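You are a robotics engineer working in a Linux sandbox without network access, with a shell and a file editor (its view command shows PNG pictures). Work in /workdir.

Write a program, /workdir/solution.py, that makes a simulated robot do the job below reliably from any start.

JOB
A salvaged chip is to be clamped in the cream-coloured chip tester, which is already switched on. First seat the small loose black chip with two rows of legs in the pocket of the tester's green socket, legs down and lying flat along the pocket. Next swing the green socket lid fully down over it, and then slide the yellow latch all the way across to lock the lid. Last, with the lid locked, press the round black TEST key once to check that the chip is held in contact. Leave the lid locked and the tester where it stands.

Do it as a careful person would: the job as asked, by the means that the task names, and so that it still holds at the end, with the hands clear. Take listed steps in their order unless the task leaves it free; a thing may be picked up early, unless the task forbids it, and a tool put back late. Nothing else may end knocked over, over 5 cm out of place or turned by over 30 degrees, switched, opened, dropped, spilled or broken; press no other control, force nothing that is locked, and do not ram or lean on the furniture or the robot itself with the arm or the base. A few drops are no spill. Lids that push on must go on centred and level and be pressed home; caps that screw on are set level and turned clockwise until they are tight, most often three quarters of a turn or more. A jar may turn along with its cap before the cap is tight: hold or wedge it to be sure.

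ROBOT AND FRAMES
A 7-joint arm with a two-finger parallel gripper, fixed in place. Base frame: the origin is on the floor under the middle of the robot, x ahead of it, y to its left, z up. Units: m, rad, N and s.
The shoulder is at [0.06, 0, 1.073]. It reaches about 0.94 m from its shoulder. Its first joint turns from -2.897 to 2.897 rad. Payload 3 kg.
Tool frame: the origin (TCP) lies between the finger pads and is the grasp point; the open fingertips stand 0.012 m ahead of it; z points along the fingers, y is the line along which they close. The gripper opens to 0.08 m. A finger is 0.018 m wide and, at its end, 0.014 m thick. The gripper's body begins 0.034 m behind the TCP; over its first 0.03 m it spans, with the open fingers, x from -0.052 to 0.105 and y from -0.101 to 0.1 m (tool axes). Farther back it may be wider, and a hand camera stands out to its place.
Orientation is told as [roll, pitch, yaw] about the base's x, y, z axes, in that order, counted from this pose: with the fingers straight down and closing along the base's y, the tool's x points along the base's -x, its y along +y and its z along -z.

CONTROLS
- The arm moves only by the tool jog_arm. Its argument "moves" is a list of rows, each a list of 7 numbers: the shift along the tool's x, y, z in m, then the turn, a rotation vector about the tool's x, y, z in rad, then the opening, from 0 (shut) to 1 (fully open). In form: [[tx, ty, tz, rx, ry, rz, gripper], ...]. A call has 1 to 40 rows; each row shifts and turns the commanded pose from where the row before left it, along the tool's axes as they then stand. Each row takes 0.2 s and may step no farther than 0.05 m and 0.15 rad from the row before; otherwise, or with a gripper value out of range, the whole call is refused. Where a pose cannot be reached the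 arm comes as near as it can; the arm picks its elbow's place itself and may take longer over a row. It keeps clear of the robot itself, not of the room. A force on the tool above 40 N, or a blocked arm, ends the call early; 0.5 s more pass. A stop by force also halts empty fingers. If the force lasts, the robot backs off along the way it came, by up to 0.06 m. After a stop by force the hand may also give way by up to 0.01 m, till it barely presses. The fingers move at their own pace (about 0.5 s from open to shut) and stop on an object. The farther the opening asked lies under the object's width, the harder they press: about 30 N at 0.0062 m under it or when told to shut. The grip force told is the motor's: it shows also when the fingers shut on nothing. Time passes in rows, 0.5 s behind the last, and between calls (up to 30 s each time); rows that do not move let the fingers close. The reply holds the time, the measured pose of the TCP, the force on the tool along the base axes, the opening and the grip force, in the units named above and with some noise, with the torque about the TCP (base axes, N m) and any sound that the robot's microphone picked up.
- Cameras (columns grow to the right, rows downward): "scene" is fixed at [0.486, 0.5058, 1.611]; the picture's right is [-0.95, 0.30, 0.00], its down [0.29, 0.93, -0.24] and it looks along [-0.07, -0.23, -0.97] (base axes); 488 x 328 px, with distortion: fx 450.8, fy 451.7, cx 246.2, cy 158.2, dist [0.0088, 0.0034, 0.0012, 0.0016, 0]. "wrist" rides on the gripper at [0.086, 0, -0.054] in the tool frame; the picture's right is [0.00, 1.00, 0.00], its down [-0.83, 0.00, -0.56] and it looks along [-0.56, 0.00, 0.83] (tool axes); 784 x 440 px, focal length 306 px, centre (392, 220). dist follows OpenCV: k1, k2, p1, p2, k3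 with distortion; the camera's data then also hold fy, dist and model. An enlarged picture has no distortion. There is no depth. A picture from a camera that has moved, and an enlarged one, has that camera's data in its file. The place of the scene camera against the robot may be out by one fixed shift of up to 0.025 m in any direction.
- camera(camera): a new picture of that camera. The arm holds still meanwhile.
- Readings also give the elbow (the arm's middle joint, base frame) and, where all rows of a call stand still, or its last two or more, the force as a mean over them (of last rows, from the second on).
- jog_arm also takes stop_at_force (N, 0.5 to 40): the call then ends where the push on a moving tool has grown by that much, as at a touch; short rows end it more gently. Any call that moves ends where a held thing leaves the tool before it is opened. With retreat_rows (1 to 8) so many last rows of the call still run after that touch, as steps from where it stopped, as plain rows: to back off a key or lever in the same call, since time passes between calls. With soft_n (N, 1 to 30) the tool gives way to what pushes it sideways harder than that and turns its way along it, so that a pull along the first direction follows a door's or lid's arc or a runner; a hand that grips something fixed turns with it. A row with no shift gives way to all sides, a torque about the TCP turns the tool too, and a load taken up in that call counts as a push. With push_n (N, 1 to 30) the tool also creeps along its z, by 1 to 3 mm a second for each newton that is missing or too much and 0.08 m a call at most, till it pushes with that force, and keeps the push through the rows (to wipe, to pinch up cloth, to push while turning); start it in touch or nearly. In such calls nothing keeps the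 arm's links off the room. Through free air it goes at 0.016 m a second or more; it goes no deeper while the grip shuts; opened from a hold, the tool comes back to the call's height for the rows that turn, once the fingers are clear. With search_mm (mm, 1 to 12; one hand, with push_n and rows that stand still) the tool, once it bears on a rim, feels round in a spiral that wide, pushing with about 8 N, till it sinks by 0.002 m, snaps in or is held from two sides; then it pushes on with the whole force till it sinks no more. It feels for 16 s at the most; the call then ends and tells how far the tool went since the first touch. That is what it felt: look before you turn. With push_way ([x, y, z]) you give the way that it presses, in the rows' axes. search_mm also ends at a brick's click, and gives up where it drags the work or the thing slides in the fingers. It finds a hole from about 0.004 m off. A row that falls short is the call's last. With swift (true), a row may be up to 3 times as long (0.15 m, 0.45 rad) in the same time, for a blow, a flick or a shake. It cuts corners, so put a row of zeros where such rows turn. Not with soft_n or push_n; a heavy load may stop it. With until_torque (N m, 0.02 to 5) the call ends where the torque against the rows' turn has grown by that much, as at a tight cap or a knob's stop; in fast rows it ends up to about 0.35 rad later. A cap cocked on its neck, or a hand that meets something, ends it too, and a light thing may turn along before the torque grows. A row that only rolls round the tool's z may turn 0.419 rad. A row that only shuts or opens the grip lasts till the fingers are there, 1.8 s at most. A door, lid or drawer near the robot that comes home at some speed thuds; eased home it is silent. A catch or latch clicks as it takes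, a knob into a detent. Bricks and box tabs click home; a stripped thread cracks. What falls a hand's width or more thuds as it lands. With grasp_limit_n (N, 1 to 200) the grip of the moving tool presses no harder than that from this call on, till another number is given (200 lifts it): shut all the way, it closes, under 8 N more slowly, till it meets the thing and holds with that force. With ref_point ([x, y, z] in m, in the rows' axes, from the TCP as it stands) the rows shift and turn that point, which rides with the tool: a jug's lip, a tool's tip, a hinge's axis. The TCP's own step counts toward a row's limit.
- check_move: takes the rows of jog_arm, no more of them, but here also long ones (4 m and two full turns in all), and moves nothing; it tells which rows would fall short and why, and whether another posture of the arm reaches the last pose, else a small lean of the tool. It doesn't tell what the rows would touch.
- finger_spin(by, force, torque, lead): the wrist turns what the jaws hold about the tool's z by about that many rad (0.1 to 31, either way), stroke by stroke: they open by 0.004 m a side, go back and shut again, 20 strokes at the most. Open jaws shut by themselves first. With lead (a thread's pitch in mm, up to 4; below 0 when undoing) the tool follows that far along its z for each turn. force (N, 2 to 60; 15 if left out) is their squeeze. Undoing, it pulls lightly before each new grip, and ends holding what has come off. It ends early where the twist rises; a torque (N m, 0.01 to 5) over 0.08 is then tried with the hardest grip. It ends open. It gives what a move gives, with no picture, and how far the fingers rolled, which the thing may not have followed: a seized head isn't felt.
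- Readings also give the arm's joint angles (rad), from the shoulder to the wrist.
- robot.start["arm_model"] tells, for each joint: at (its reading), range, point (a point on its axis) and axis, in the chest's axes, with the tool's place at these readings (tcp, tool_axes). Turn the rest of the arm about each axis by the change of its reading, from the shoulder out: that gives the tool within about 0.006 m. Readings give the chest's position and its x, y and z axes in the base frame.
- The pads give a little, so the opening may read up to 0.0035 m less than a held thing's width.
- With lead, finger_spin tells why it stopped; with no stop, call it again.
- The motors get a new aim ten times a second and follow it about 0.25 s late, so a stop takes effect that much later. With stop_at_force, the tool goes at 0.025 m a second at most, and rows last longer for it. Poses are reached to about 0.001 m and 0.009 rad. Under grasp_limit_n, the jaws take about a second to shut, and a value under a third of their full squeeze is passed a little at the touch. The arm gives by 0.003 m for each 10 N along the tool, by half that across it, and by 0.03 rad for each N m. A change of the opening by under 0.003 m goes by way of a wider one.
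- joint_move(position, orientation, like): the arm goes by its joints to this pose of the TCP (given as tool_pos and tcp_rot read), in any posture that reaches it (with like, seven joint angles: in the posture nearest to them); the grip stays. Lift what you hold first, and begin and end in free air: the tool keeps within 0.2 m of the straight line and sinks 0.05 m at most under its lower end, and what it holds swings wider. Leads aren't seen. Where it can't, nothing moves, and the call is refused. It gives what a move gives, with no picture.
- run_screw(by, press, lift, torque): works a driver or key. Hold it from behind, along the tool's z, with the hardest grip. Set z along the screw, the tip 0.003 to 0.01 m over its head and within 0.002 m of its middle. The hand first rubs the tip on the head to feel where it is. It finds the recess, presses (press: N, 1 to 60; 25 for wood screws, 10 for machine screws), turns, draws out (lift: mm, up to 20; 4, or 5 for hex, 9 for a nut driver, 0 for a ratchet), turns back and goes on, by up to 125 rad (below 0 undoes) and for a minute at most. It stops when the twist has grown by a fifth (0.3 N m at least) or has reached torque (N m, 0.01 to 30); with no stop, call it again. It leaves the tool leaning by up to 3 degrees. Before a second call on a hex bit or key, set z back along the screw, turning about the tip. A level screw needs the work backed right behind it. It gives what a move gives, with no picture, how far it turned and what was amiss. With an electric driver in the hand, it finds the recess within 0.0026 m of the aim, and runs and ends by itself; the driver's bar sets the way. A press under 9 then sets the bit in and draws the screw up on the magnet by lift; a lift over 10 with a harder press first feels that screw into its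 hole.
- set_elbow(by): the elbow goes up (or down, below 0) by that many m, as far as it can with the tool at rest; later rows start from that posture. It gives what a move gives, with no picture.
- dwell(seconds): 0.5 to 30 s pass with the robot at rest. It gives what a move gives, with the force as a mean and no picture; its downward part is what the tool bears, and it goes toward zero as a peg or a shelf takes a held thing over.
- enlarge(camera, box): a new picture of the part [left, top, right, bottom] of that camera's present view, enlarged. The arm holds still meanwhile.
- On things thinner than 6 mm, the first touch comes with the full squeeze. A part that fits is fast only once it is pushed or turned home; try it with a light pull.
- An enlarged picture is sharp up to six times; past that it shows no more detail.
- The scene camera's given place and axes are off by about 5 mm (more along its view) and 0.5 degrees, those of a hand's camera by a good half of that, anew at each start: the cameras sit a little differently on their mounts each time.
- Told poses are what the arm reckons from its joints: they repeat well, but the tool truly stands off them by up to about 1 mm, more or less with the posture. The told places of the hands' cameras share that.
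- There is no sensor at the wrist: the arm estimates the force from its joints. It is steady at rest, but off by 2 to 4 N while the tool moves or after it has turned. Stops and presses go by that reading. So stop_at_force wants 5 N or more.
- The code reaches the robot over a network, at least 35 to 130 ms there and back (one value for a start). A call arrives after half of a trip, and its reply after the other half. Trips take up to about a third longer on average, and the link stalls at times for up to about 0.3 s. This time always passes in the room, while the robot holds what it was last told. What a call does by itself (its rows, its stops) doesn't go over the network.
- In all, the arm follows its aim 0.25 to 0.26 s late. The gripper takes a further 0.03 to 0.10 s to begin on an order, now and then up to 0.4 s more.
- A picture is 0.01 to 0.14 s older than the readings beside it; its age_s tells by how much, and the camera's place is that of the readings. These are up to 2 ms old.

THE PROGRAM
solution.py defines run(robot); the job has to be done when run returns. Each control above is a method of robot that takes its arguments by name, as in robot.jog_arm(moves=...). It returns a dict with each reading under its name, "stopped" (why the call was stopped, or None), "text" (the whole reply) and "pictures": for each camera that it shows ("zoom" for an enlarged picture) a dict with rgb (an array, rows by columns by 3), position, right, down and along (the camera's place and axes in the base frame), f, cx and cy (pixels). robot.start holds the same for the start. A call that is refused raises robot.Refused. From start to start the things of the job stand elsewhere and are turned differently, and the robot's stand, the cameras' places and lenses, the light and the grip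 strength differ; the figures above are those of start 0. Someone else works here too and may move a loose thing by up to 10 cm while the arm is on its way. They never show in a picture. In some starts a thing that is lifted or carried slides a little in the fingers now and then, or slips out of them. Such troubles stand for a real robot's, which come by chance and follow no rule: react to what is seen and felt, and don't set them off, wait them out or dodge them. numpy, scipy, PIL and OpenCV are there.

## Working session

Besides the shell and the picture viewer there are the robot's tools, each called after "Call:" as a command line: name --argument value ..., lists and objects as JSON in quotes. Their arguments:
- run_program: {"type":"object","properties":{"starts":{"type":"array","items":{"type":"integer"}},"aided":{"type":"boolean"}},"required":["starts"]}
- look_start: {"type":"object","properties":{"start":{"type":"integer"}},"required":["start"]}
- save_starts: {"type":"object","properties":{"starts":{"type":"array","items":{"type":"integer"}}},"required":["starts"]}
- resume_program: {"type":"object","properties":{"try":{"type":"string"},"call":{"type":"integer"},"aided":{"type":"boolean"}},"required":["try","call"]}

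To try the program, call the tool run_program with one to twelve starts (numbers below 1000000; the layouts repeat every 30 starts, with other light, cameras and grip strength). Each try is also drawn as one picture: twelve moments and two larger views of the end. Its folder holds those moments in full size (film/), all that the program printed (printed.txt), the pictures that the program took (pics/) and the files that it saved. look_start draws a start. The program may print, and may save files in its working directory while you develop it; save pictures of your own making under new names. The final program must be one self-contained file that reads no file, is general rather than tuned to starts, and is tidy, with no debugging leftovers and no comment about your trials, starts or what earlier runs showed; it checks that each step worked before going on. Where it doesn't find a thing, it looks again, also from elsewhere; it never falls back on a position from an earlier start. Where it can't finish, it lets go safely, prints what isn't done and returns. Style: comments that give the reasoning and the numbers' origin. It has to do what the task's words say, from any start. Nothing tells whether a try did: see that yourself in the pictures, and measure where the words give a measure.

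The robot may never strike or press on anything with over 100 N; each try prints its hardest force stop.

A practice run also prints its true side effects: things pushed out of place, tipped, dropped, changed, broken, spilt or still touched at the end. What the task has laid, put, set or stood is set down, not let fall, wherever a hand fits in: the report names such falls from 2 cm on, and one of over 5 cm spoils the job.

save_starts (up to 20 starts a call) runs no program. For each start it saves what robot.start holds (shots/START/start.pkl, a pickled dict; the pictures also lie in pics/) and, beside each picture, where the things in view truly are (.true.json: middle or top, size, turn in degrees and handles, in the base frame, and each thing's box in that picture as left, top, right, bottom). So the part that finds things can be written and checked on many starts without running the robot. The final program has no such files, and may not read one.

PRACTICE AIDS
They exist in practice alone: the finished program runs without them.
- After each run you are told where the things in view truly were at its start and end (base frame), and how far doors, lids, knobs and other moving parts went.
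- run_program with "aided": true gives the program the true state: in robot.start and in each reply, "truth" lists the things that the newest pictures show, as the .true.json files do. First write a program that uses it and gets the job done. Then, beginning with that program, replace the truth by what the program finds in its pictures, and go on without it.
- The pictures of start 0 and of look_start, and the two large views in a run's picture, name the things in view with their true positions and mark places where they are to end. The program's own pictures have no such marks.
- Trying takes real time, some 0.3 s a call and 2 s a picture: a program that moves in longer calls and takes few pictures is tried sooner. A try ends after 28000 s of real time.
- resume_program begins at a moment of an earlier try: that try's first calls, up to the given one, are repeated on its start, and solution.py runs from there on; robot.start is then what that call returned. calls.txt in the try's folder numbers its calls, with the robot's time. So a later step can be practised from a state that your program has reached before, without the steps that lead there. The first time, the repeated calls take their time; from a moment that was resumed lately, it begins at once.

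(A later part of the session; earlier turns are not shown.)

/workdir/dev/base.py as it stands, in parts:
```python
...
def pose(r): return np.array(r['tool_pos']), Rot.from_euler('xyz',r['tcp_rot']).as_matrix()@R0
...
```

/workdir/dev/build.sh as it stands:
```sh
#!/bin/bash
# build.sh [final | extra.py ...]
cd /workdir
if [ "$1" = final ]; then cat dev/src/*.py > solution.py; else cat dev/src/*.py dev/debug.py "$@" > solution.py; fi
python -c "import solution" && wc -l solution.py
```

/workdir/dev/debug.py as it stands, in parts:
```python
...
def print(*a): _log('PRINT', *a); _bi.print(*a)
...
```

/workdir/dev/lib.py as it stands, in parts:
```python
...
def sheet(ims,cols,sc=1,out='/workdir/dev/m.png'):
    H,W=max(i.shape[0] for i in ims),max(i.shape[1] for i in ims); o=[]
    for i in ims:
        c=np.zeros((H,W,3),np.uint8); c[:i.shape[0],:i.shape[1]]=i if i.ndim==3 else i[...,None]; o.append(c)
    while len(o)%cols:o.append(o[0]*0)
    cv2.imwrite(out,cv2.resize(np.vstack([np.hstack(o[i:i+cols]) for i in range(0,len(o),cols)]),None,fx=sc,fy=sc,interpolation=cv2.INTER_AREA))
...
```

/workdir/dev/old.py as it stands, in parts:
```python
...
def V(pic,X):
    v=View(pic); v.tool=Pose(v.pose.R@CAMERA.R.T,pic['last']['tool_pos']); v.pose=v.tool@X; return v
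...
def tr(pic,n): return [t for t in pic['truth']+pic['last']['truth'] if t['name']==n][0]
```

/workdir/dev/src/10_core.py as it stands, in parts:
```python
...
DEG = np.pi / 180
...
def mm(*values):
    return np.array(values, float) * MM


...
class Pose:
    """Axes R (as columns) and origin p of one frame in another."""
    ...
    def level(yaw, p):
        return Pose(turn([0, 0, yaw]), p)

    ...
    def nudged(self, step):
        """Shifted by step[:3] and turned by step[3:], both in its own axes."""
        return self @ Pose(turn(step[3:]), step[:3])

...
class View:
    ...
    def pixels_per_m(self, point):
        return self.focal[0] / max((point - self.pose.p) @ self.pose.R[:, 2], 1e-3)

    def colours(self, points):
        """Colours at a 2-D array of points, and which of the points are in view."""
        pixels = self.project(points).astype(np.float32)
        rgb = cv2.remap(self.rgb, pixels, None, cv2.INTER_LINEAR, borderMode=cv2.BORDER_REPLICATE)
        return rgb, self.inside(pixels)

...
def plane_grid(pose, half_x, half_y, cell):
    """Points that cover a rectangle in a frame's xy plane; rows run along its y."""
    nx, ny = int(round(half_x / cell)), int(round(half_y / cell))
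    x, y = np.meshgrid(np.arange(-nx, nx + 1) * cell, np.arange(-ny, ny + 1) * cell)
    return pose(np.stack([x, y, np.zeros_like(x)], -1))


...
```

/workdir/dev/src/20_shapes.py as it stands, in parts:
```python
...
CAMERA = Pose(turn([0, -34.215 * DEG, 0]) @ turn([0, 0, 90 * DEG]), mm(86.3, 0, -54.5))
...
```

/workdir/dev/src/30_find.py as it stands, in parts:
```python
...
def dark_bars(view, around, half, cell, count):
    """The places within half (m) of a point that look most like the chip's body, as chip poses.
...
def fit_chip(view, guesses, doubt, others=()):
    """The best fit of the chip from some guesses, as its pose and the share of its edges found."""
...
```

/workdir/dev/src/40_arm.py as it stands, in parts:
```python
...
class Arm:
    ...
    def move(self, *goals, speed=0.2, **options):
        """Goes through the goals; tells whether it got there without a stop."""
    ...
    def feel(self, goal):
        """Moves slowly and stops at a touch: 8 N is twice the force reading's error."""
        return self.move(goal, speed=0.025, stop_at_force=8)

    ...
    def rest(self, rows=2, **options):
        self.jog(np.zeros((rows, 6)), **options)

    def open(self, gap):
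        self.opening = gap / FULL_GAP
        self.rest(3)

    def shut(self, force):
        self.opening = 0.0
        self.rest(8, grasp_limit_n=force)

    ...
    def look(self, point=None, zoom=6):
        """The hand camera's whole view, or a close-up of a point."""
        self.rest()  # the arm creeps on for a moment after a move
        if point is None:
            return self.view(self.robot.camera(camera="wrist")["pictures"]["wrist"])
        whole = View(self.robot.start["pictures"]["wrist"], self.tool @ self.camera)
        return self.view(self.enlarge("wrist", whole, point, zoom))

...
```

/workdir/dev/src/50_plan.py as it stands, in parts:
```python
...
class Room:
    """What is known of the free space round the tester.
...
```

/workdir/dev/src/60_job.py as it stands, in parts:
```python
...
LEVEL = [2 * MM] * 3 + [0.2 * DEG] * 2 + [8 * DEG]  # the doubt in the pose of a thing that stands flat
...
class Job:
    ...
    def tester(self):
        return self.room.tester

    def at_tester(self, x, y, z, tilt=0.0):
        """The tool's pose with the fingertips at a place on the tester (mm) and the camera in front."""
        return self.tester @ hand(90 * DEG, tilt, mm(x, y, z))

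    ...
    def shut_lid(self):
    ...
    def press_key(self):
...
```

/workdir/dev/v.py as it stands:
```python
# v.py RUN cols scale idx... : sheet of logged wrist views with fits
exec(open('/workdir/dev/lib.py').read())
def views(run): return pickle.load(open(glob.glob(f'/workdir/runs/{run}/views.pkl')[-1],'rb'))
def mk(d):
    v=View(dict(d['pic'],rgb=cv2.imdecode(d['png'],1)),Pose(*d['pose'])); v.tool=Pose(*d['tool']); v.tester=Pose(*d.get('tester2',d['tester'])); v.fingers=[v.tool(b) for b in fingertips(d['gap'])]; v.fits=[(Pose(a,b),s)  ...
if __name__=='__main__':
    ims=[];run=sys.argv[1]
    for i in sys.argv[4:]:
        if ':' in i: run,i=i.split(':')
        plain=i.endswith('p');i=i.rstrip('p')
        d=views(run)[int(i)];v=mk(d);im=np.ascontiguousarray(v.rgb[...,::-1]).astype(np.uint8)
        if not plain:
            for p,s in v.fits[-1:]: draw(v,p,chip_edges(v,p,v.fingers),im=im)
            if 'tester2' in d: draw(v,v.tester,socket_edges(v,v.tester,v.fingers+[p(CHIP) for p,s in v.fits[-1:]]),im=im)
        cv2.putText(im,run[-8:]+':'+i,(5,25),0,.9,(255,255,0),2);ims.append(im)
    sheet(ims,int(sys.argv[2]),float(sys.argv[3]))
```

```bash
cd /workdir && cat dev/src/60_job.py
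```

```text
# ---------------------------------------------------------------- the job

BENCH = 0.74  # the usual height of a bench: a first guess only, the socket's fit measures it
TRAVEL = 0.18  # fingertips over the bench: above the tallest things that stand on it
LEVEL = [2 * MM] * 3 + [0.2 * DEG] * 2 + [8 * DEG]  # the doubt in the pose of a thing that stands flat
LOOSE = [2 * MM] * 3 + [8 * DEG] * 3  # and of one that may be tilted


class Lost(Exception):
    """The chip is not where it was taken to be."""


class Job:
    def __init__(self, robot):
        self.robot = robot
        self.arm = Arm(robot)
        self.parked = self.arm.tool
        self.room = None
        self.chip_hints = []  # places where the chip may be, the likeliest first
        self.held = None  # the chip's pose in the tool's frame, while it is held

    @property
    def tester(self):
        return self.room.tester

    def at_tester(self, x, y, z, tilt=0.0):
        """The tool's pose with the fingertips at a place on the tester (mm) and the camera in front."""
        return self.tester @ hand(90 * DEG, tilt, mm(x, y, z))

    def travel(self, goal):
        """Goes up, across to above the goal and down to it."""
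        height = self.room.bench + TRAVEL
        self.arm.rise_to(height)
        above = goal.shifted(max(0, height - goal(TIP)[2]) * UP)
        if not (self.arm.move(above) and self.arm.move(goal, speed=0.1)):
            raise Stuck("the arm met something on its way")

    # ------------------------------------------------------------ looking

    def scene_views(self):
        """Pictures from the fixed camera, each with the arm parked somewhere else."""
        for swing in (0, 35, -35):
            parked = Pose.level(swing * DEG, SHOULDER) @ self.parked.shifted(-SHOULDER)
            self.arm.rise_to(BENCH + TRAVEL)
            self.arm.move(parked)
            yield View(self.robot.camera(camera="scene")["pictures"]["scene"])

    def survey(self):
        """Finds the tester, first roughly with the fixed camera and then closely with the hand's."""
        for scene in self.scene_views():
            middle = scene.along_ray(scene.pose(UP), BENCH + CASE_HEIGHT)
            match, tester = find_tester(scene, middle, 0.6, np.arange(0, 360, 7.5) * DEG, 4 * MM)
            if match < 0.7:  # a blank box of the tester's size would reach 0.65
                continue
            self.room = Room(tester)
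            self.chip_hints = self.spot_chip(scene)
            if self.measure_tester():
                # The fixed camera's told place is off by as much as the tester seemed to be.
                error = self.tester.p - tester.p
                if np.linalg.norm(error) < 0.04:
                    scene.pose = scene.pose.shifted(error)
                    self.room.remember(scene, self.tester.p, 0.13)
                return
        raise Stuck("the tester was not found")

    def measure_tester(self):
        for side in (0, 50, -50):
            self.travel(self.at_tester(side, 30, 120, 20 * DEG))
            if self.arm.camera is CAMERA and not self.arm.calibrate():
                continue
            view = self.arm.look()
            match, tester = find_tester(view, self.tester.p, 0.13, self.tester.yaw + np.arange(-30, 31, 2) * DEG, 2 * MM)
            if match < 0.65:
                continue
            self.room.tester = tester
            self.room.remember(view, tester.p, 0.11)
            self.arm.move(self.at_tester(0, -15, 70), self.at_tester(0, -15, 35, BEST_TILT), speed=0.1)
            if self.fit_socket(self.arm.look(tester.p, 3), reach=4 * MM):
                return True
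        return False

    def fit_socket(self, view, chip=None, reach=2 * MM):
        """Corrects the tester's pose from a view of the open socket.

        The view has to be a low one: seen steeply, the socket's front mirrors the case and vanishes.
        """
        others = self.arm.fingers() + [self.tester(HINGE)] * 0 + ([chip(CHIP)] if chip else [])
        tester, share = fit_shape(socket_edges, view, self.tester, LEVEL, reach, others)
        if share > 0.75:
            self.room.tester = Pose.level(tester.yaw, tester.p)
        return share > 0.75

    def spot_chip(self, scene):
        """Places where the fixed camera sees something like the chip, the likeliest first."""
        found = []
        for bar in dark_bars(scene, np.r_[self.tester.p[:2], self.room.bench], 0.5, 1.5 * MM, 6):
            close = View(self.arm.enlarge("scene", scene, bar.p, 6))
            found.append((self.fit_lying_chip(close, bar.p)[1], bar.p))
            if found[-1][0] > 0.6:
                break
        return [place for share, place in sorted(found, key=lambda f: -f[0])[:3]]

    def ground(self, view, point):
        """Where a chip would stand that a view shows at this point: on the tester or on the bench."""
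        for part in (SOCKET, CASE):
            top = view.along_ray(point, self.tester(part)[:, 2].max() + CHIP_MIDDLE[2]) - CHIP_MIDDLE
            if self.room.clearance(top, [part]) < 0.1 * MM:
                return top
        return view.along_ray(point, self.room.bench + CHIP_MIDDLE[2]) - CHIP_MIDDLE

    def fit_lying_chip(self, view, place):
        """Fits the chip near a place in a close-up; gives its pose and the share of its edges found."""
        guesses = [bar @ Pose.level(turned * DEG, (0, 0, 0))
                   for bar in dark_bars(view, place, 12 * MM, 0.5 * MM, 1) for turned in range(-24, 25, 8)]
        return fit_chip(view, guesses, LEVEL, self.arm.fingers()) if guesses else (None, 0.0)

    def look_for_chip(self, place):
        """Searches the surroundings of a place from above with the hand camera."""
        heading = bearing(place)
        out = min(np.linalg.norm((place - SHOULDER)[:2]) + 0.02, 0.72)
        self.travel(hand(heading, 10 * DEG, np.r_[SHOULDER[:2] + out * turn(heading * UP)[:2, 0], self.room.bench + TRAVEL]))
        self.arm.open(FULL_GAP)
        view = self.arm.look()
        self.room.remember(view, place, 0.05 if self.room.clearance(place) > 0.02 else 0.12)
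        for bar in dark_bars(view, np.r_[place[:2], self.room.bench], 0.15, 1 * MM, 4):
            spot = self.ground(view, bar(CHIP_MIDDLE))
            chip, share = self.fit_lying_chip(self.arm.look(spot), spot)
            if share > 0.6:
                return chip
        return None

    def places_to_look(self):
        yield from self.chip_hints
        for scene in self.scene_views():
            yield from self.spot_chip(scene)
        yield from self.tester(mm(*itertools.product((0, -200, -400, 200, 400), (-50, 150), [0])))

    def find_chip(self):
        for place in self.places_to_look():
            chip = self.look_for_chip(place)
            if chip:
                self.chip_hints = [chip.p]
                return chip
        raise Stuck("the chip was not found")

    # ------------------------------------------------------------ handling the chip

    def settle(self, goal):
        """Takes out the millimetre that friction in the joints leaves after a move."""
        for _ in range(5):
            miss = goal.p - self.arm.tool.p
            if abs(miss).max() < 0.25 * MM:
                break
            self.arm.shift(np.clip(miss, -0.5 * MM, 0.5 * MM))

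    def pick(self, chip, grip):
        """Comes down on the chip in stages, looking at each whether it is still there, and grips it."""
        self.travel((chip @ grip.pose).shifted(0.11 * UP))
        self.arm.open(grip.gap)
        for height in (45 * MM, 9 * MM):
            if not self.arm.feel((chip @ grip.pose).shifted(height * UP)):
                raise Lost("the hand met something on its way down")
            chip, share = self.fit_lying_chip(self.arm.look(chip(CHIP_MIDDLE)), chip.p) if height > 0.02 else \
                fit_chip(self.arm.look(chip(CHIP_MIDDLE)), [chip], LEVEL, self.arm.fingers())
            if share < 0.5:
                raise Lost("the chip is no longer there")
            if (chip @ grip.pose).R[:, 1] @ self.arm.tool.R[:, 1] < 0:
                chip = chip @ Pose.level(np.pi, (0, 0, 0))
            chip = Pose.level(chip.yaw, chip.p)
        self.grasp(chip, grip)
        return chip

    def grasp(self, chip, grip):
        self.arm.feel((chip @ grip.pose).shifted(1.5 * MM * UP))
        self.arm.move(chip @ grip.pose)
        self.settle(chip @ grip.pose)
        self.arm.shut(grip.force)
        self.held = self.arm.tool.inverse() @ chip
        self.held.p[1] -= self.held(CHIP_MIDDLE)[1]  # the fingers centre it
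        self.check_hold(grip.width)

    def check_hold(self, width):
        self.chip_hints = [self.arm.tool(TIP)]
        if abs(self.arm.gap - width) > 3.5 * MM:  # the pads give by up to that much
            raise Lost("the chip is not between the fingers")

    def carry(self, goal, grip):
        for pose in self.room.way(self.arm.tool, goal, grip.width):
            if not self.arm.move(pose, speed=0.1):
                raise Stuck("the arm met something while it carried the chip")
            self.check_hold(grip.width)

    def let_go(self, gap):
        self.arm.open(gap)
        self.held = None
        self.arm.shift(25 * MM * UP, speed=0.04)

    def fetch(self, chip, grip):
        """Sets the chip down where it can be taken the way that seating needs."""
        spot = self.room.free_spot(chip, grip)
        goal = self.arm.tool.shifted(spot.p - chip.p)
        self.carry(goal, grip)
        self.arm.feel(goal.shifted(2 * MM * UP))
        self.arm.move(goal.shifted(0.7 * MM * UP))
        self.check_hold(grip.width)
        self.let_go(grip.gap)

    def look_at_both(self):
        """Measures the held chip and the socket in one picture, so that the arm's own errors drop out."""
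        chip = self.arm.tool @ self.held
        view = self.arm.look((chip.p + self.tester(mm(0, -4, 3))) / 2, 5)
        guesses = [chip @ rolled(roll * DEG) for roll in (0, -12, 12)]
        chip, share = fit_chip(view, guesses, LOOSE, self.arm.fingers())
        if share < 0.6:
            raise Lost("the chip is not to be seen between the fingers")
        self.held = self.arm.tool.inverse() @ chip
        if not self.fit_socket(view, chip):
            raise Stuck("the socket is not where it was")
        return self.tester.inverse() @ chip

    def line_up(self, height):
        """Servos the held chip's feet over the pocket's middle, down to a height over its floor."""
        for _ in range(25):
            miss = height * UP - (self.tester.inverse() @ self.arm.tool @ self.held).p
            if (abs(miss) < mm(0.25, 0.13, 0.3)).all():
                return
            self.arm.shift(self.tester.R @ np.clip(0.8 * miss, mm(-1, -1, -1.5), mm(1, 1, 1.5)))
            self.check_hold(np.ptp(CHIP[:, 0]))

    def insert(self, grip):
        self.carry(self.at_tester(15, -36, 16), grip)
        self.arm.move(self.at_tester(0, -1, 16, BEST_TILT), speed=0.04)
        self.check_hold(grip.width)
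        for _ in range(5):
            self.look_at_both()
            self.arm.move(self.tester.shifted((RIM + 4 * MM) * UP) @ self.held.inverse(), speed=0.01)
            self.line_up(RIM + 2 * MM)
            self.look_at_both()
            self.line_up(RIM + 0.7 * MM)
            self.arm.shift(-2 * MM * UP, speed=0.003)
            chip = self.look_at_both()
            if chip(CHIP_FEET)[:, 2].max() < RIM - 0.5 * MM:
                self.let_go(grip.gap)
                return
            self.arm.shift(4 * MM * UP, speed=0.01)
        raise Stuck("the chip does not go into the pocket")

    def chip_in_socket(self):
        """The pose of a chip that lies in or on the pocket, in the tester's frame, or None."""
        self.arm.rise_to(self.tester.p[2] + 30 * MM)
        self.arm.move(self.at_tester(0, -10, 30, BEST_TILT), speed=0.1)
        view = self.arm.look(self.tester(CHIP_MIDDLE), 5)
        chip, share = fit_chip(view, [self.tester], LOOSE)
        self.fit_socket(view, chip)
        return self.tester.inverse() @ chip if share > 0.5 else None

    def seat_chip(self):
        for _ in range(8):
            try:
                chip = self.find_chip()
                grip = self.room.choose_grip(chip, grips())[0]
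                if grip is None:
                    raise Stuck("the hand cannot get at the chip")
                chip = self.pick(chip, grip)
                if not grip.can_seat:
                    self.fetch(chip, grip)
                    continue
                self.insert(grip)
                self.chip_in_socket()
                return
            except Lost as trouble:
                print(f"Looking again: {trouble}.")
        raise Stuck("the chip could not be seated")

    # ------------------------------------------------------------ lid, latch and key

    def shut_lid(self):
        self.arm.rise_to(self.tester.p[2] + 75 * MM)
        self.arm.shut(20)
        self.arm.move(self.at_tester(0, 54, 75), speed=0.1)
        self.arm.feel(self.at_tester(0, 54, 46))
        arc = [(29, 46), (19, 45), (9, 42), (2, 36), (-4, 29), (-7, 22), (-9, 16)]
        self.arm.move(*[self.at_tester(0, y, z) for y, z in arc], speed=0.02, stop_at_force=8)
        self.arm.move(self.at_tester(0, -9, 8.7), speed=0.0015, stop_at_force=8)
        self.arm.move(self.at_tester(0, -9, 35), speed=0.04)
        self.arm.move(self.at_tester(-30, 40, 70), speed=0.1)
        self.arm.look(self.tester(mm(-5, 5, 10)), 2.5)

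    def lock_latch(self):
        self.arm.move(self.at_tester(-62, -19, 45), speed=0.1)
        self.arm.feel(self.at_tester(-62, -19, 9))
        self.arm.move(self.at_tester(-45.5, -19, 9), speed=0.005, stop_at_force=8)
        self.arm.move(self.at_tester(-56, -19, 9), self.at_tester(-56, -19, 35), speed=0.04)
        self.arm.move(self.at_tester(-30, 40, 70), speed=0.1)
        self.arm.look(self.tester(mm(-5, 5, 10)), 2.5)

    def press_key(self):
        x, y, z = KEY_TOP / MM
        self.arm.move(self.at_tester(x, y, 35), speed=0.1)
        self.arm.move(self.at_tester(x, y, z + 4), speed=0.04)
        rows = self.arm.rows_to([self.at_tester(x, y, z - 3)], 0.005)
        self.arm.jog(rows + [np.zeros(6)] * 2 + [mm(0, 0, -5, 0, 0, 0)] * 2, stop_at_force=8, retreat_rows=2)
        self.arm.move(self.at_tester(x, y, 35), self.at_tester(-30, 40, 70), speed=0.1)
        self.arm.look(self.tester(mm(-5, 5, 10)), 2.5)


def run(robot):
    job = Job(robot)
    steps = [("find the tester", job.survey), ("seat the chip", job.seat_chip), ("shut the lid", job.shut_lid),
             ("lock the latch", job.lock_latch), ("press TEST", job.press_key)]
    while steps:
        try:
            steps[0][1]()
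        except (Stuck, robot.Refused) as trouble:
            print(f"Stopped: {trouble}. Not done: {', '.join(name for name, _ in steps)}.")
            break
        print(f"Done: {steps.pop(0)[0]}.")
```

```bash
cd /workdir && cat dev/lib.py; grep -c VIEW runs/011_start0/log.txt; cat runs/011_start0/printed.txt | head -30; python dev/v.py 011_start0 3 .55 0 1 2 5 6 7
```

```text
import glob,pickle,json,sys,time
for _f in sorted(glob.glob('/workdir/dev/src/*.py')): exec(compile(open(_f).read(),_f,'exec'))
np.set_printoptions(precision=2,suppress=True,linewidth=170)
def load(pat): return {f.split('/')[-2]:pickle.load(open(f,'rb')) for f in sorted(glob.glob(f'/workdir/runs/{pat}*/shots.pkl'))}
def draw(view,pose,edges,reach=.3e-3,im=None):
    im=np.ascontiguousarray(view.rgb[...,::-1]).astype(np.uint8) if im is None else im
    px,n,w=find_edges(view,pose,edges,reach)
    for a,b,c in zip(view.project(pose(edges.points)),px,w):
        ok=c>.3 and np.linalg.norm(a-b)<.2e-3*view.pixels_per_m(pose.p)
        cv2.circle(im,tuple(int(round(x*16)) for x in a),20,(0,255,0) if ok else (0,0,255),-1,cv2.LINE_AA,4)
    return im
def sheet(ims,cols,sc=1,out='/workdir/dev/m.png'):
    H,W=max(i.shape[0] for i in ims),max(i.shape[1] for i in ims); o=[]
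    for i in ims:
        c=np.zeros((H,W,3),np.uint8); c[:i.shape[0],:i.shape[1]]=i if i.ndim==3 else i[...,None]; o.append(c)
    while len(o)%cols:o.append(o[0]*0)
    cv2.imwrite(out,cv2.resize(np.vstack([np.hstack(o[i:i+cols]) for i in range(0,len(o),cols)]),None,fx=sc,fy=sc,interpolation=cv2.INTER_AREA))
def vec(p): return np.r_[p.p*1e3,turn_vector(p.R)/DEG]
0.7189655197074897
0.718665974894663
2 0.055 False
4 0.055 False
6 0.053 True
10 0.0527 Falsegrep: runs/011_start0/log.txt: No such file or directory
Traceback (most recent call last):
  File "/workdir/dev/v.py", line 11, in <module>
    d=views(run)[int(i)];v=mk(d);im=np.ascontiguousarray(v.rgb[...,::-1]).astype(np.uint8)
      ~~~~~^^^^^
  File "/workdir/dev/v.py", line 3, in views
    def views(run): return pickle.load(open(glob.glob(f'/workdir/runs/{run}/views.pkl')[-1],'rb'))
                                            ~~~~~~~~~~~~~~~~~~~~~~~~~~~~~~~~~~~~~~~~~~~^^^^
IndexError: list index out of range
```

View /workdir/dev/m.png

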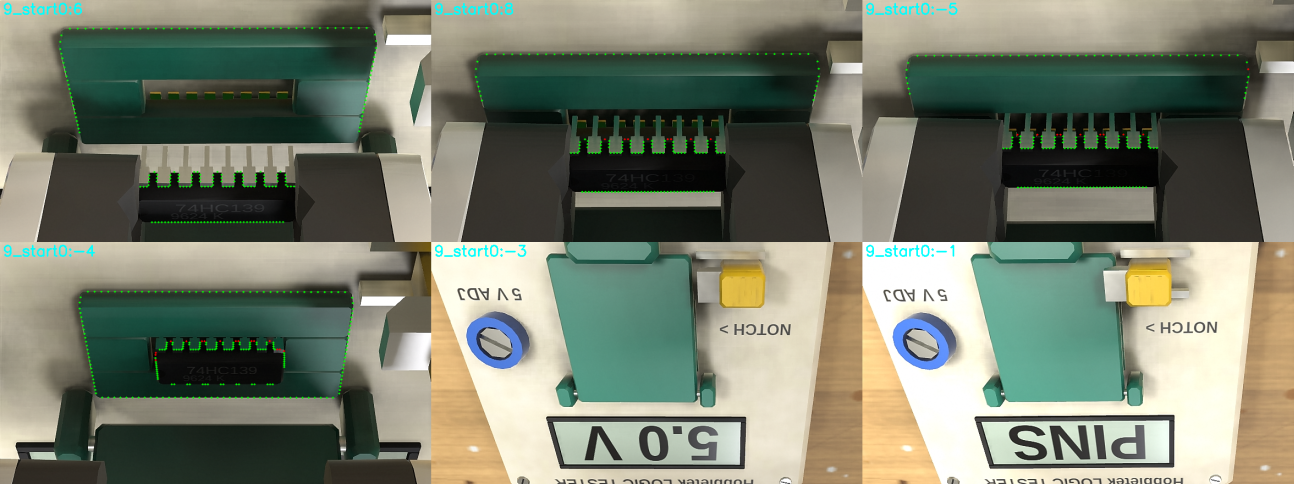

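```bash
cd /workdir && ls runs/011_start0 runs/011_start0/pics runs/010_start0 | head -70
```

```text
runs/010_start0:
calls.txt
film
film.png
printed.txt
solution.py

runs/011_start0:
calls.txt
film
film.png
pics
printed.txt
solution.py

runs/011_start0/pics:
166_wrist.json
166_wrist.png
178_zoom.json
178_zoom.png
185_zoom.json
185_zoom.png
188_zoom.json
188_zoom.png
192_zoom.json
192_zoom.png
195_zoom.json
195_zoom.png
198_zoom.json
198_zoom.png
208_zoom.json
208_zoom.png
211_zoom.json
211_zoom.png
```

```bash
cd /workdir && cat dev/mont.py; cd runs/011_start0/pics; python /workdir/dev/mont.py /workdir/dev/m.png 3 .55 178_zoom.png 185_zoom.png 192_zoom.png 198_zoom.png 208_zoom.png 211_zoom.png
```

```text
import sys,cv2,numpy as np
out,cols,sc=sys.argv[1],int(sys.argv[2]),float(sys.argv[3])
ims=[]
for f in sys.argv[4:]:
    im=cv2.imread(f); 
    if not ims: W,H=int(im.shape[1]*sc),int(im.shape[0]*sc)
    k=min(W/im.shape[1],H/im.shape[0]); im=cv2.resize(im,None,fx=k,fy=k,interpolation=cv2.INTER_AREA if k<1 else cv2.INTER_CUBIC)
    c=np.zeros((H,W,3),np.uint8); c[:im.shape[0],:im.shape[1]]=im[:H,:W]
    cv2.putText(c,f.replace('runs/','').replace('/pics','')[-34:],(3,12),0,.42,(255,255,0),1); ims.append(c)
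while len(ims)%cols: ims.append(ims[0]*0)
cv2.imwrite(out,np.vstack([np.hstack(ims[i:i+cols]) for i in range(0,len(ims),cols)]))
```

View /workdir/dev/m.png

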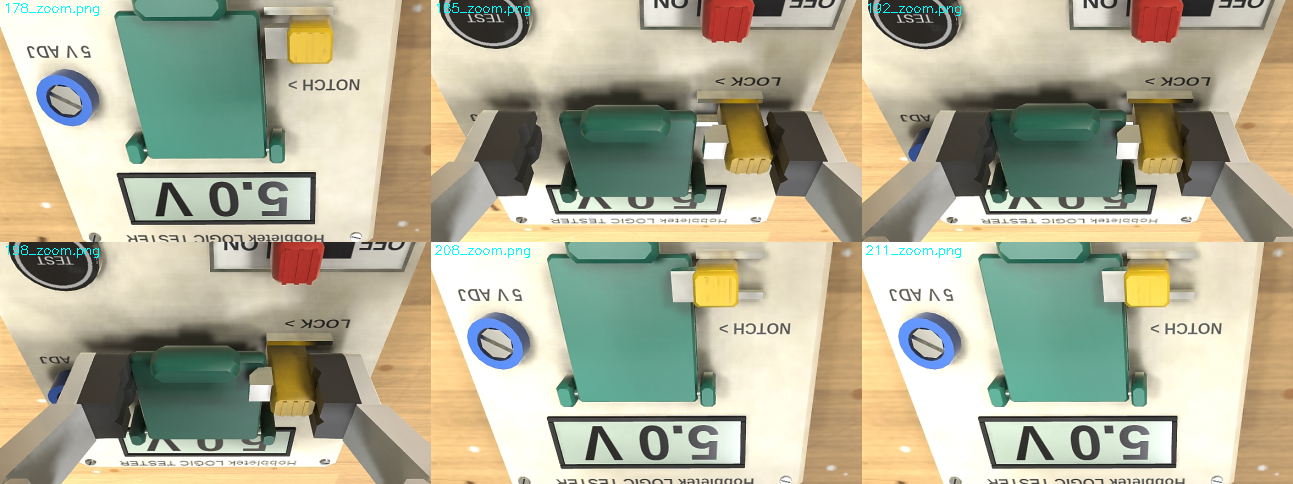

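```bash
cd /workdir && tail -22 runs/011_start0/calls.txt | cut -c1-150
cat > dev/x1.py <<'E'

def _run(robot):
    j=Job(robot);j.room=Room(Pose.level(-90.6*DEG,mm(645.09,399.03,773.1)));a=j.arm;a.opening=0;a.rest(4)
    a.camera=CAMERA.nudged(np.r_[mm(1.63,-3.08,.22),0,0,0])
    robot.start['pictures']['wrist']=robot.camera(camera='wrist')['pictures']['wrist']
    j.shut_lid()
    a.move(j.at_tester(-10,-19,35));a.open(.07);a.feel(j.at_tester(-9,-19,6));a.move(j.at_tester(-6.5,-19,6))
    for f in(7,):
        a.opening=48/80;a.rest(12,grasp_limit_n=f);print(f,a.gap,a.clicked)
    a.open(.062);a.move(j.at_tester(-6.5,-19,35),speed=.04);a.shut(20)
    j.press_key();robot.dwell(seconds=5);a.look(j.tester(mm(-5, 5, 10)), 2.5)
E
dev/build.sh dev/x1.py
```

```text
160 169.6 s jog_arm
161 169.7 s enlarge
162 172.7 s jog_arm
163 173.7 s jog_arm
164 173.7 s enlarge
165 176.7 s jog_arm
166 177.7 s jog_arm
167 177.8 s enlarge
168 180.8 s jog_arm
169 181.7 s jog_arm
170 181.8 s enlarge
171 183.2 s jog_arm
172 184.6 s jog_arm
173 185.8 s jog_arm
174 187.1 s jog_arm
175 190.1 s jog_arm
176 192.5 s jog_arm
177 193.4 s jog_arm
178 193.5 s enlarge
179 199.1 s dwell
180 200.1 s jog_arm
181 200.2 s enlarge
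1166 solution.py
```

Call:
resume_program --try "009_start0" --call 140

```text
start 0: the program ran to its end; ended at 189 s after 29 calls; force stops 0; side effects: none; picture: runs/012_start0/film.png
truly, at the start (base frame, m): logic chip middle [0.505, 0.471, 0.743], turned -68.0 degrees; test socket top [0.645, 0.4, 0.774], turned -90.0 degrees; test socket lid middle [0.667, 0.4, 0.806], turned to 100.0 degrees (shut 0.0, open 100.0); test socket latch middle [0.626, 0.433, 0.785], slid to 0.0 (shut 0.007, open 0.0); test key middle [0.588, 0.365, 0.776], slid to -0.0 (shut 0.0, open 0.002)
truly, at the end (base frame, m): test socket top [0.645, 0.399, 0.774], turned -90.0 degrees; test socket lid middle [0.638, 0.399, 0.783], turned to -0.0 degrees (shut 0.0, open 100.0); test socket latch middle [0.626, 0.425, 0.785], slid to 0.007 (shut 0.007, open 0.0); test key middle [0.588, 0.364, 0.776], slid to -0.0 (shut 0.0, open 0.002); chip tester middle [0.64, 0.399, 0.763], turned -90.0 degrees; supply trimmer middle [0.646, 0.355, 0.777], turned to 120.0 degrees (shut 0.0, open 240.0); small blue board middle [0.924, 0.465, 0.742], turned -84.0 degrees; hot plate dial middle [0.906, 0.3, 0.771], turned to 0.0 degrees (shut 0.0, open 180.0); spare circuit board middle [0.79, 0.695, 0.761], turned -90.0 degrees; fume fan switch middle [0.955, 0.54, 0.759], slid to 0.0 (shut 0.0, open 0.01); perfboard middle [0.924, 0.6, 0.741], turned -90.0 degrees; hot plate middle [0.98, 0.34, 0.781], turned -90.0 degrees; fume fan middle [1.0, 0.57, 0.821], turned -90.0 degrees; hot plate cord middle [1.061, 0.452, 0.75]; black test lead middle [0.795, 0.068, 0.747]; black probe middle [0.919, 0.1, 0.747], turned -90.0 degrees
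truly, parts that move: test socket lid turns from 0 (shut) to 100 (open) degrees: 100 at the start, -0 to 100 on the way, -0 at the end; test socket latch slides from 7 (shut) to 0 (open) mm: 0 at the start, 0 to 7 on the way, 7 at the end; test key slides from 0 (shut) to 2 (open) mm: -0 at the start, -0 to -0 on the way, -0 at the end; supply trimmer turns from 0 (shut) to 240 (open) degrees: 120 at the start, 120 to 120 on the way, 120 at the end; chip tester switch slides from 0 (shut) to 10 (open) mm: 10 at the start, 10 to 10 on the way, 10 at the end; hot plate dial turns from 0 (shut) to 180 (open) degrees: 0 at the start, 0 to 0 on the way, 0 at the end; fume fan switch slides from 0 (shut) to 10 (open) mm: 0 at the start, 0 to 0 on the way, 0 at the end
7 0.053 True
```

```bash
cd /workdir && cat runs/012_start0/log.txt | cut -c1-170; python dev/v.py 012_start0 3 .55 0 1 2
```

```text
  t135 tip [635.2 399.4 803.1] tilt -9.1 w 26.5 F [ 2.3 -2.6 -3.6]  
  t137 tip [ -0.2 -10.   30.1] tilt -9.1 w 0.0 F [ 2.1 -2.5 -3.7]  
  t138 tip [  0.4 -10.6  74.8] tilt -9.1 w 0.0 F [ 3.8 -3.5 -4.3]  
  t140 tip [  0.4 -10.5  74.7] tilt -9.1 w 0.0 F [ 3.5 -3.4 -4. ]  
  t142 tip [-0.9 53.7 75.2] tilt 0.1 w 0.0 F [ 2.2 -2.5 -2.3]  
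  t144 tip [ 1.  54.  45.8] tilt 0.1 w 0.0 F [-0.5  0.6  1.1]  
  t149 tip [-0.4 -8.1 15.1] tilt 0.1 w 0.0 F [ 1.4 -0.1 -0.4]  
  t154 tip [-0.4 -9.1 10.7] tilt -0.5 w 0.0 F [-0.6 -1.6  2.6]  heard: thud 
  t155 tip [ 1.1 -8.6 34. ] tilt 0.1 w 0.0 F [-1.4  0.  -2.1]  
  t156 tip [-30.5  39.3  70.3] tilt 0.0 w 0.0 F [-1.4 -1.1 -0.9]  
  t158 tip [-30.2  39.4  70. ] tilt 0.0 w 0.0 F [-1.  -0.8 -0.7]  
VIEW 0
  t159 tip [ -9.7 -19.2  35. ] tilt 0.2 w 0.0 F [ 0.5 -0.7 -1.4]  
  t160 tip [ -9.6 -19.2  34.8] tilt 0.2 w 70.0 F [ 0.7 -0.6 -1.4]  
  t162 tip [ -9.6 -18.3   6.1] tilt -0.2 w 70.0 F [-0.8 -0.5  2.5]  
  t163 tip [ -6.5 -19.3   5.6] tilt 0.1 w 70.0 F [-1.2  0.8  1.2]  
  t167 tip [ -5.8 -19.    5.7] tilt 0.1 w 53.0 F [-1.3 -0.4  1.1]  heard: click 
PRINT 7 0.053 True
  t168 tip [ -6.3 -19.2   5.9] tilt 0.1 w 62.0 F [-1.5  0.2  1.1]  
  t170 tip [ -6.3 -18.8  34.6] tilt 0.0 w 62.0 F [-1.3  0.4 -2.1]  
  t174 tip [ -6.2 -18.7  34.6] tilt 0.0 w 0.0 F [-1.4  0.4 -1.7]  
  t175 tip [ 34.8 -57.6  35.4] tilt -0.1 w 0.0 F [-0.4  0.5  0.9]  
  t176 tip [ 35.2 -56.4   7.3] tilt 0.0 w 0.0 F [-0.8 -0.2  0.8]  
  t179 tip [ 35.7 -57.3   9.4] tilt 0.1 w 0.0 F [-0.7  0.6 -2.1]  heard: click 
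  t182 tip [-30.8  39.2  70.5] tilt 0.1 w 0.0 F [-0.5  0.  -0.5]  
  t183 tip [-30.5  39.3  70.1] tilt 0.0 w 0.0 F [-0.9  0.1 -0.8]  
VIEW 1
  t189 tip [-30.4  39.3  70. ] tilt 0.0 w 0.0 F [-0.6  0.1 -1. ]  
VIEW 2
```

View /workdir/dev/m.png

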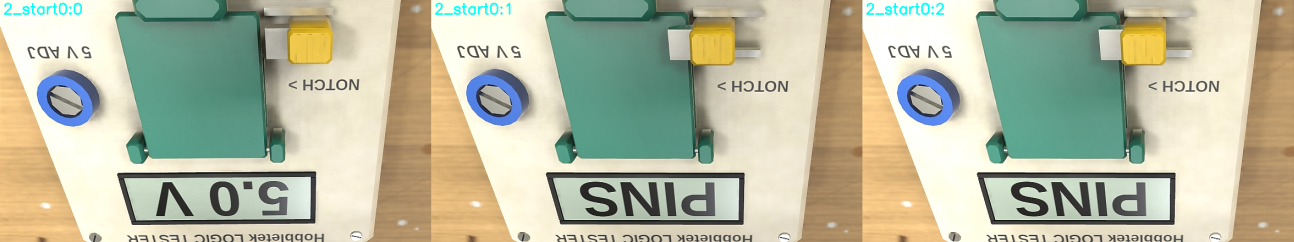

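```bash
cd /workdir && cat dev/old.py
cat > dev/t11.py <<'E'
exec(open('/workdir/dev/old.py').read())
for k,s in S7.items(): print(k,list(s.keys()))
E
python dev/t11.py
```

```text
exec(open('/workdir/dev/lib.py').read())
S5=load('005')['005_start0'];S6=load('006')['006_start0'];S7=load('007');S8=load('008')['008_start0']
def V(pic,X):
    v=View(pic); v.tool=Pose(v.pose.R@CAMERA.R.T,pic['last']['tool_pos']); v.pose=v.tool@X; return v
XS={k:locate_camera([View(S[n],CAMERA) for n in('fl','fr')]) for k,S in S7.items()};X={k:v[0] for k,v in XS.items()}
X0=locate_camera([View(S5[n],CAMERA) for n in('fl1','fr1')])[0]
def tr(pic,n): return [t for t in pic['truth']+pic['last']['truth'] if t['name']==n][0]
007_start1 ['sc', 'over', 'fl', 'fr', 't0', 't1', 'w0', 'c0', 'c1']
007_start10 ['sc', 'over', 'fl', 'fr', 't0', 't1', 'w0', 'c0', 'c1']
007_start14 ['sc', 'over', 'fl', 'fr', 't0', 't1', 'w0', 'c0', 'c1']
007_start20 ['sc', 'over', 'fl', 'fr', 't0', 't1', 'w0', 'c0', 'c1']
007_start25 ['sc', 'over', 'fl', 'fr', 't0', 't1', 'w0', 'c0', 'c1']
007_start4 ['sc', 'over', 'fl', 'fr', 't0', 't1', 'w0', 'c0', 'c1']
007_start5 ['sc', 'over', 'fl', 'fr', 't0', 't1', 'w0', 'c0', 'c1', 'w1']
007_start7 ['sc', 'over', 'fl', 'fr', 't0', 't1', 'w0', 'c0', 'c1']
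```

```bash
cd /workdir && cat > dev/t11.py <<'E'
exec(open('/workdir/dev/old.py').read())
ims=[]
for k,S in S7.items():
    for n in('c0','c1'):
        v=V(S[n],X[k])
        try:t=tr(S[n],'logic chip')
        except Exception as e: print(k,n,'no');continue
        p=np.array(t['middle']);p[2]=.74
        g=Pose.level(t['turned']*DEG if 'turned' in t else t['turn']*DEG,p)
        bars=dark_bars(v,p,12e-3,.5e-3,1)
        if not bars: continue
        c,s=fit_chip(v,[Pose.level(g.yaw,bars[0].p)],LEVEL)
        print(k,n,round(s,2),v.pixels_per_m(p)*1e-3,np.degrees(np.arccos((v.pose.p-p)[2]/np.linalg.norm(v.pose.p-p))))
        rgb=v.colours(plane_grid(c.nudged(mm(0,0,6.45,0,0,0)),11e-3,4e-3,.05e-3))[0][::-1]
        m=np.median(rgb[50:110,60:380]);ims.append(np.clip((rgb-m)*4+90,0,255)[...,::-1].astype(np.uint8))
sheet(ims,3,1)
E
python dev/t11.py || python -c "
exec(open('/workdir/dev/old.py').read())
print(tr(S7['007_start1']['c0'],'logic chip'))"
```

```text
{'name': 'logic chip', 'centre': [0.512, 0.269, 0.743], 'size': [0.019, 0.008, 0.006], 'yaw': 172.0, 'tilt': 0, 'foot_top_z': [0.74, 0.746]}Traceback (most recent call last):
  File "/workdir/dev/t11.py", line 8, in <module>
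    p=np.array(t['middle']);p[2]=.74
               ~^^^^^^^^^^
KeyError: 'middle'
```

```bash
cd /workdir && sed -i "s/t\['middle'\]/t['centre']/; s/t\['turned'\]\*DEG if 'turned' in t else t\['turn'\]\*DEG/t['yaw']*DEG/" dev/t11.py && python dev/t11.py
```

```text
007_start1 c0 0.97 10.620763516369072 12.727057247652235
007_start1 c1 0.93 12.562146303581741 33.936012321597275
007_start10 c0 1.0 8.222395677943009 3.006707888631598
007_start10 c1 1.0 11.048354335000953 9.635843931580236
007_start14 c0 1.0 8.390060018571827 2.6160927699766776
007_start14 c1 1.0 11.377444267288508 10.723354865905163
007_start20 c0 1.0 8.21037813384719 1.8167939483904687
007_start20 c1 1.0 11.04552110144476 11.249230104958492
007_start25 c0 1.0 8.338603180586396 1.763662184792802
007_start25 c1 1.0 11.2213864566601 11.596763686931645
007_start4 c0 1.0 8.432673459642967 2.847191506407697
007_start4 c1 1.0 11.469377710474188 10.512509466108819
007_start5 c0 1.0 8.060009848299828 2.504090521691238
007_start5 c1 0.94 10.774446948299559 10.397984759478016
007_start7 c0 0.89 10.091174079893104 13.176115963562763
007_start7 c1 0.29 11.82844815124744 33.30437234149665
```

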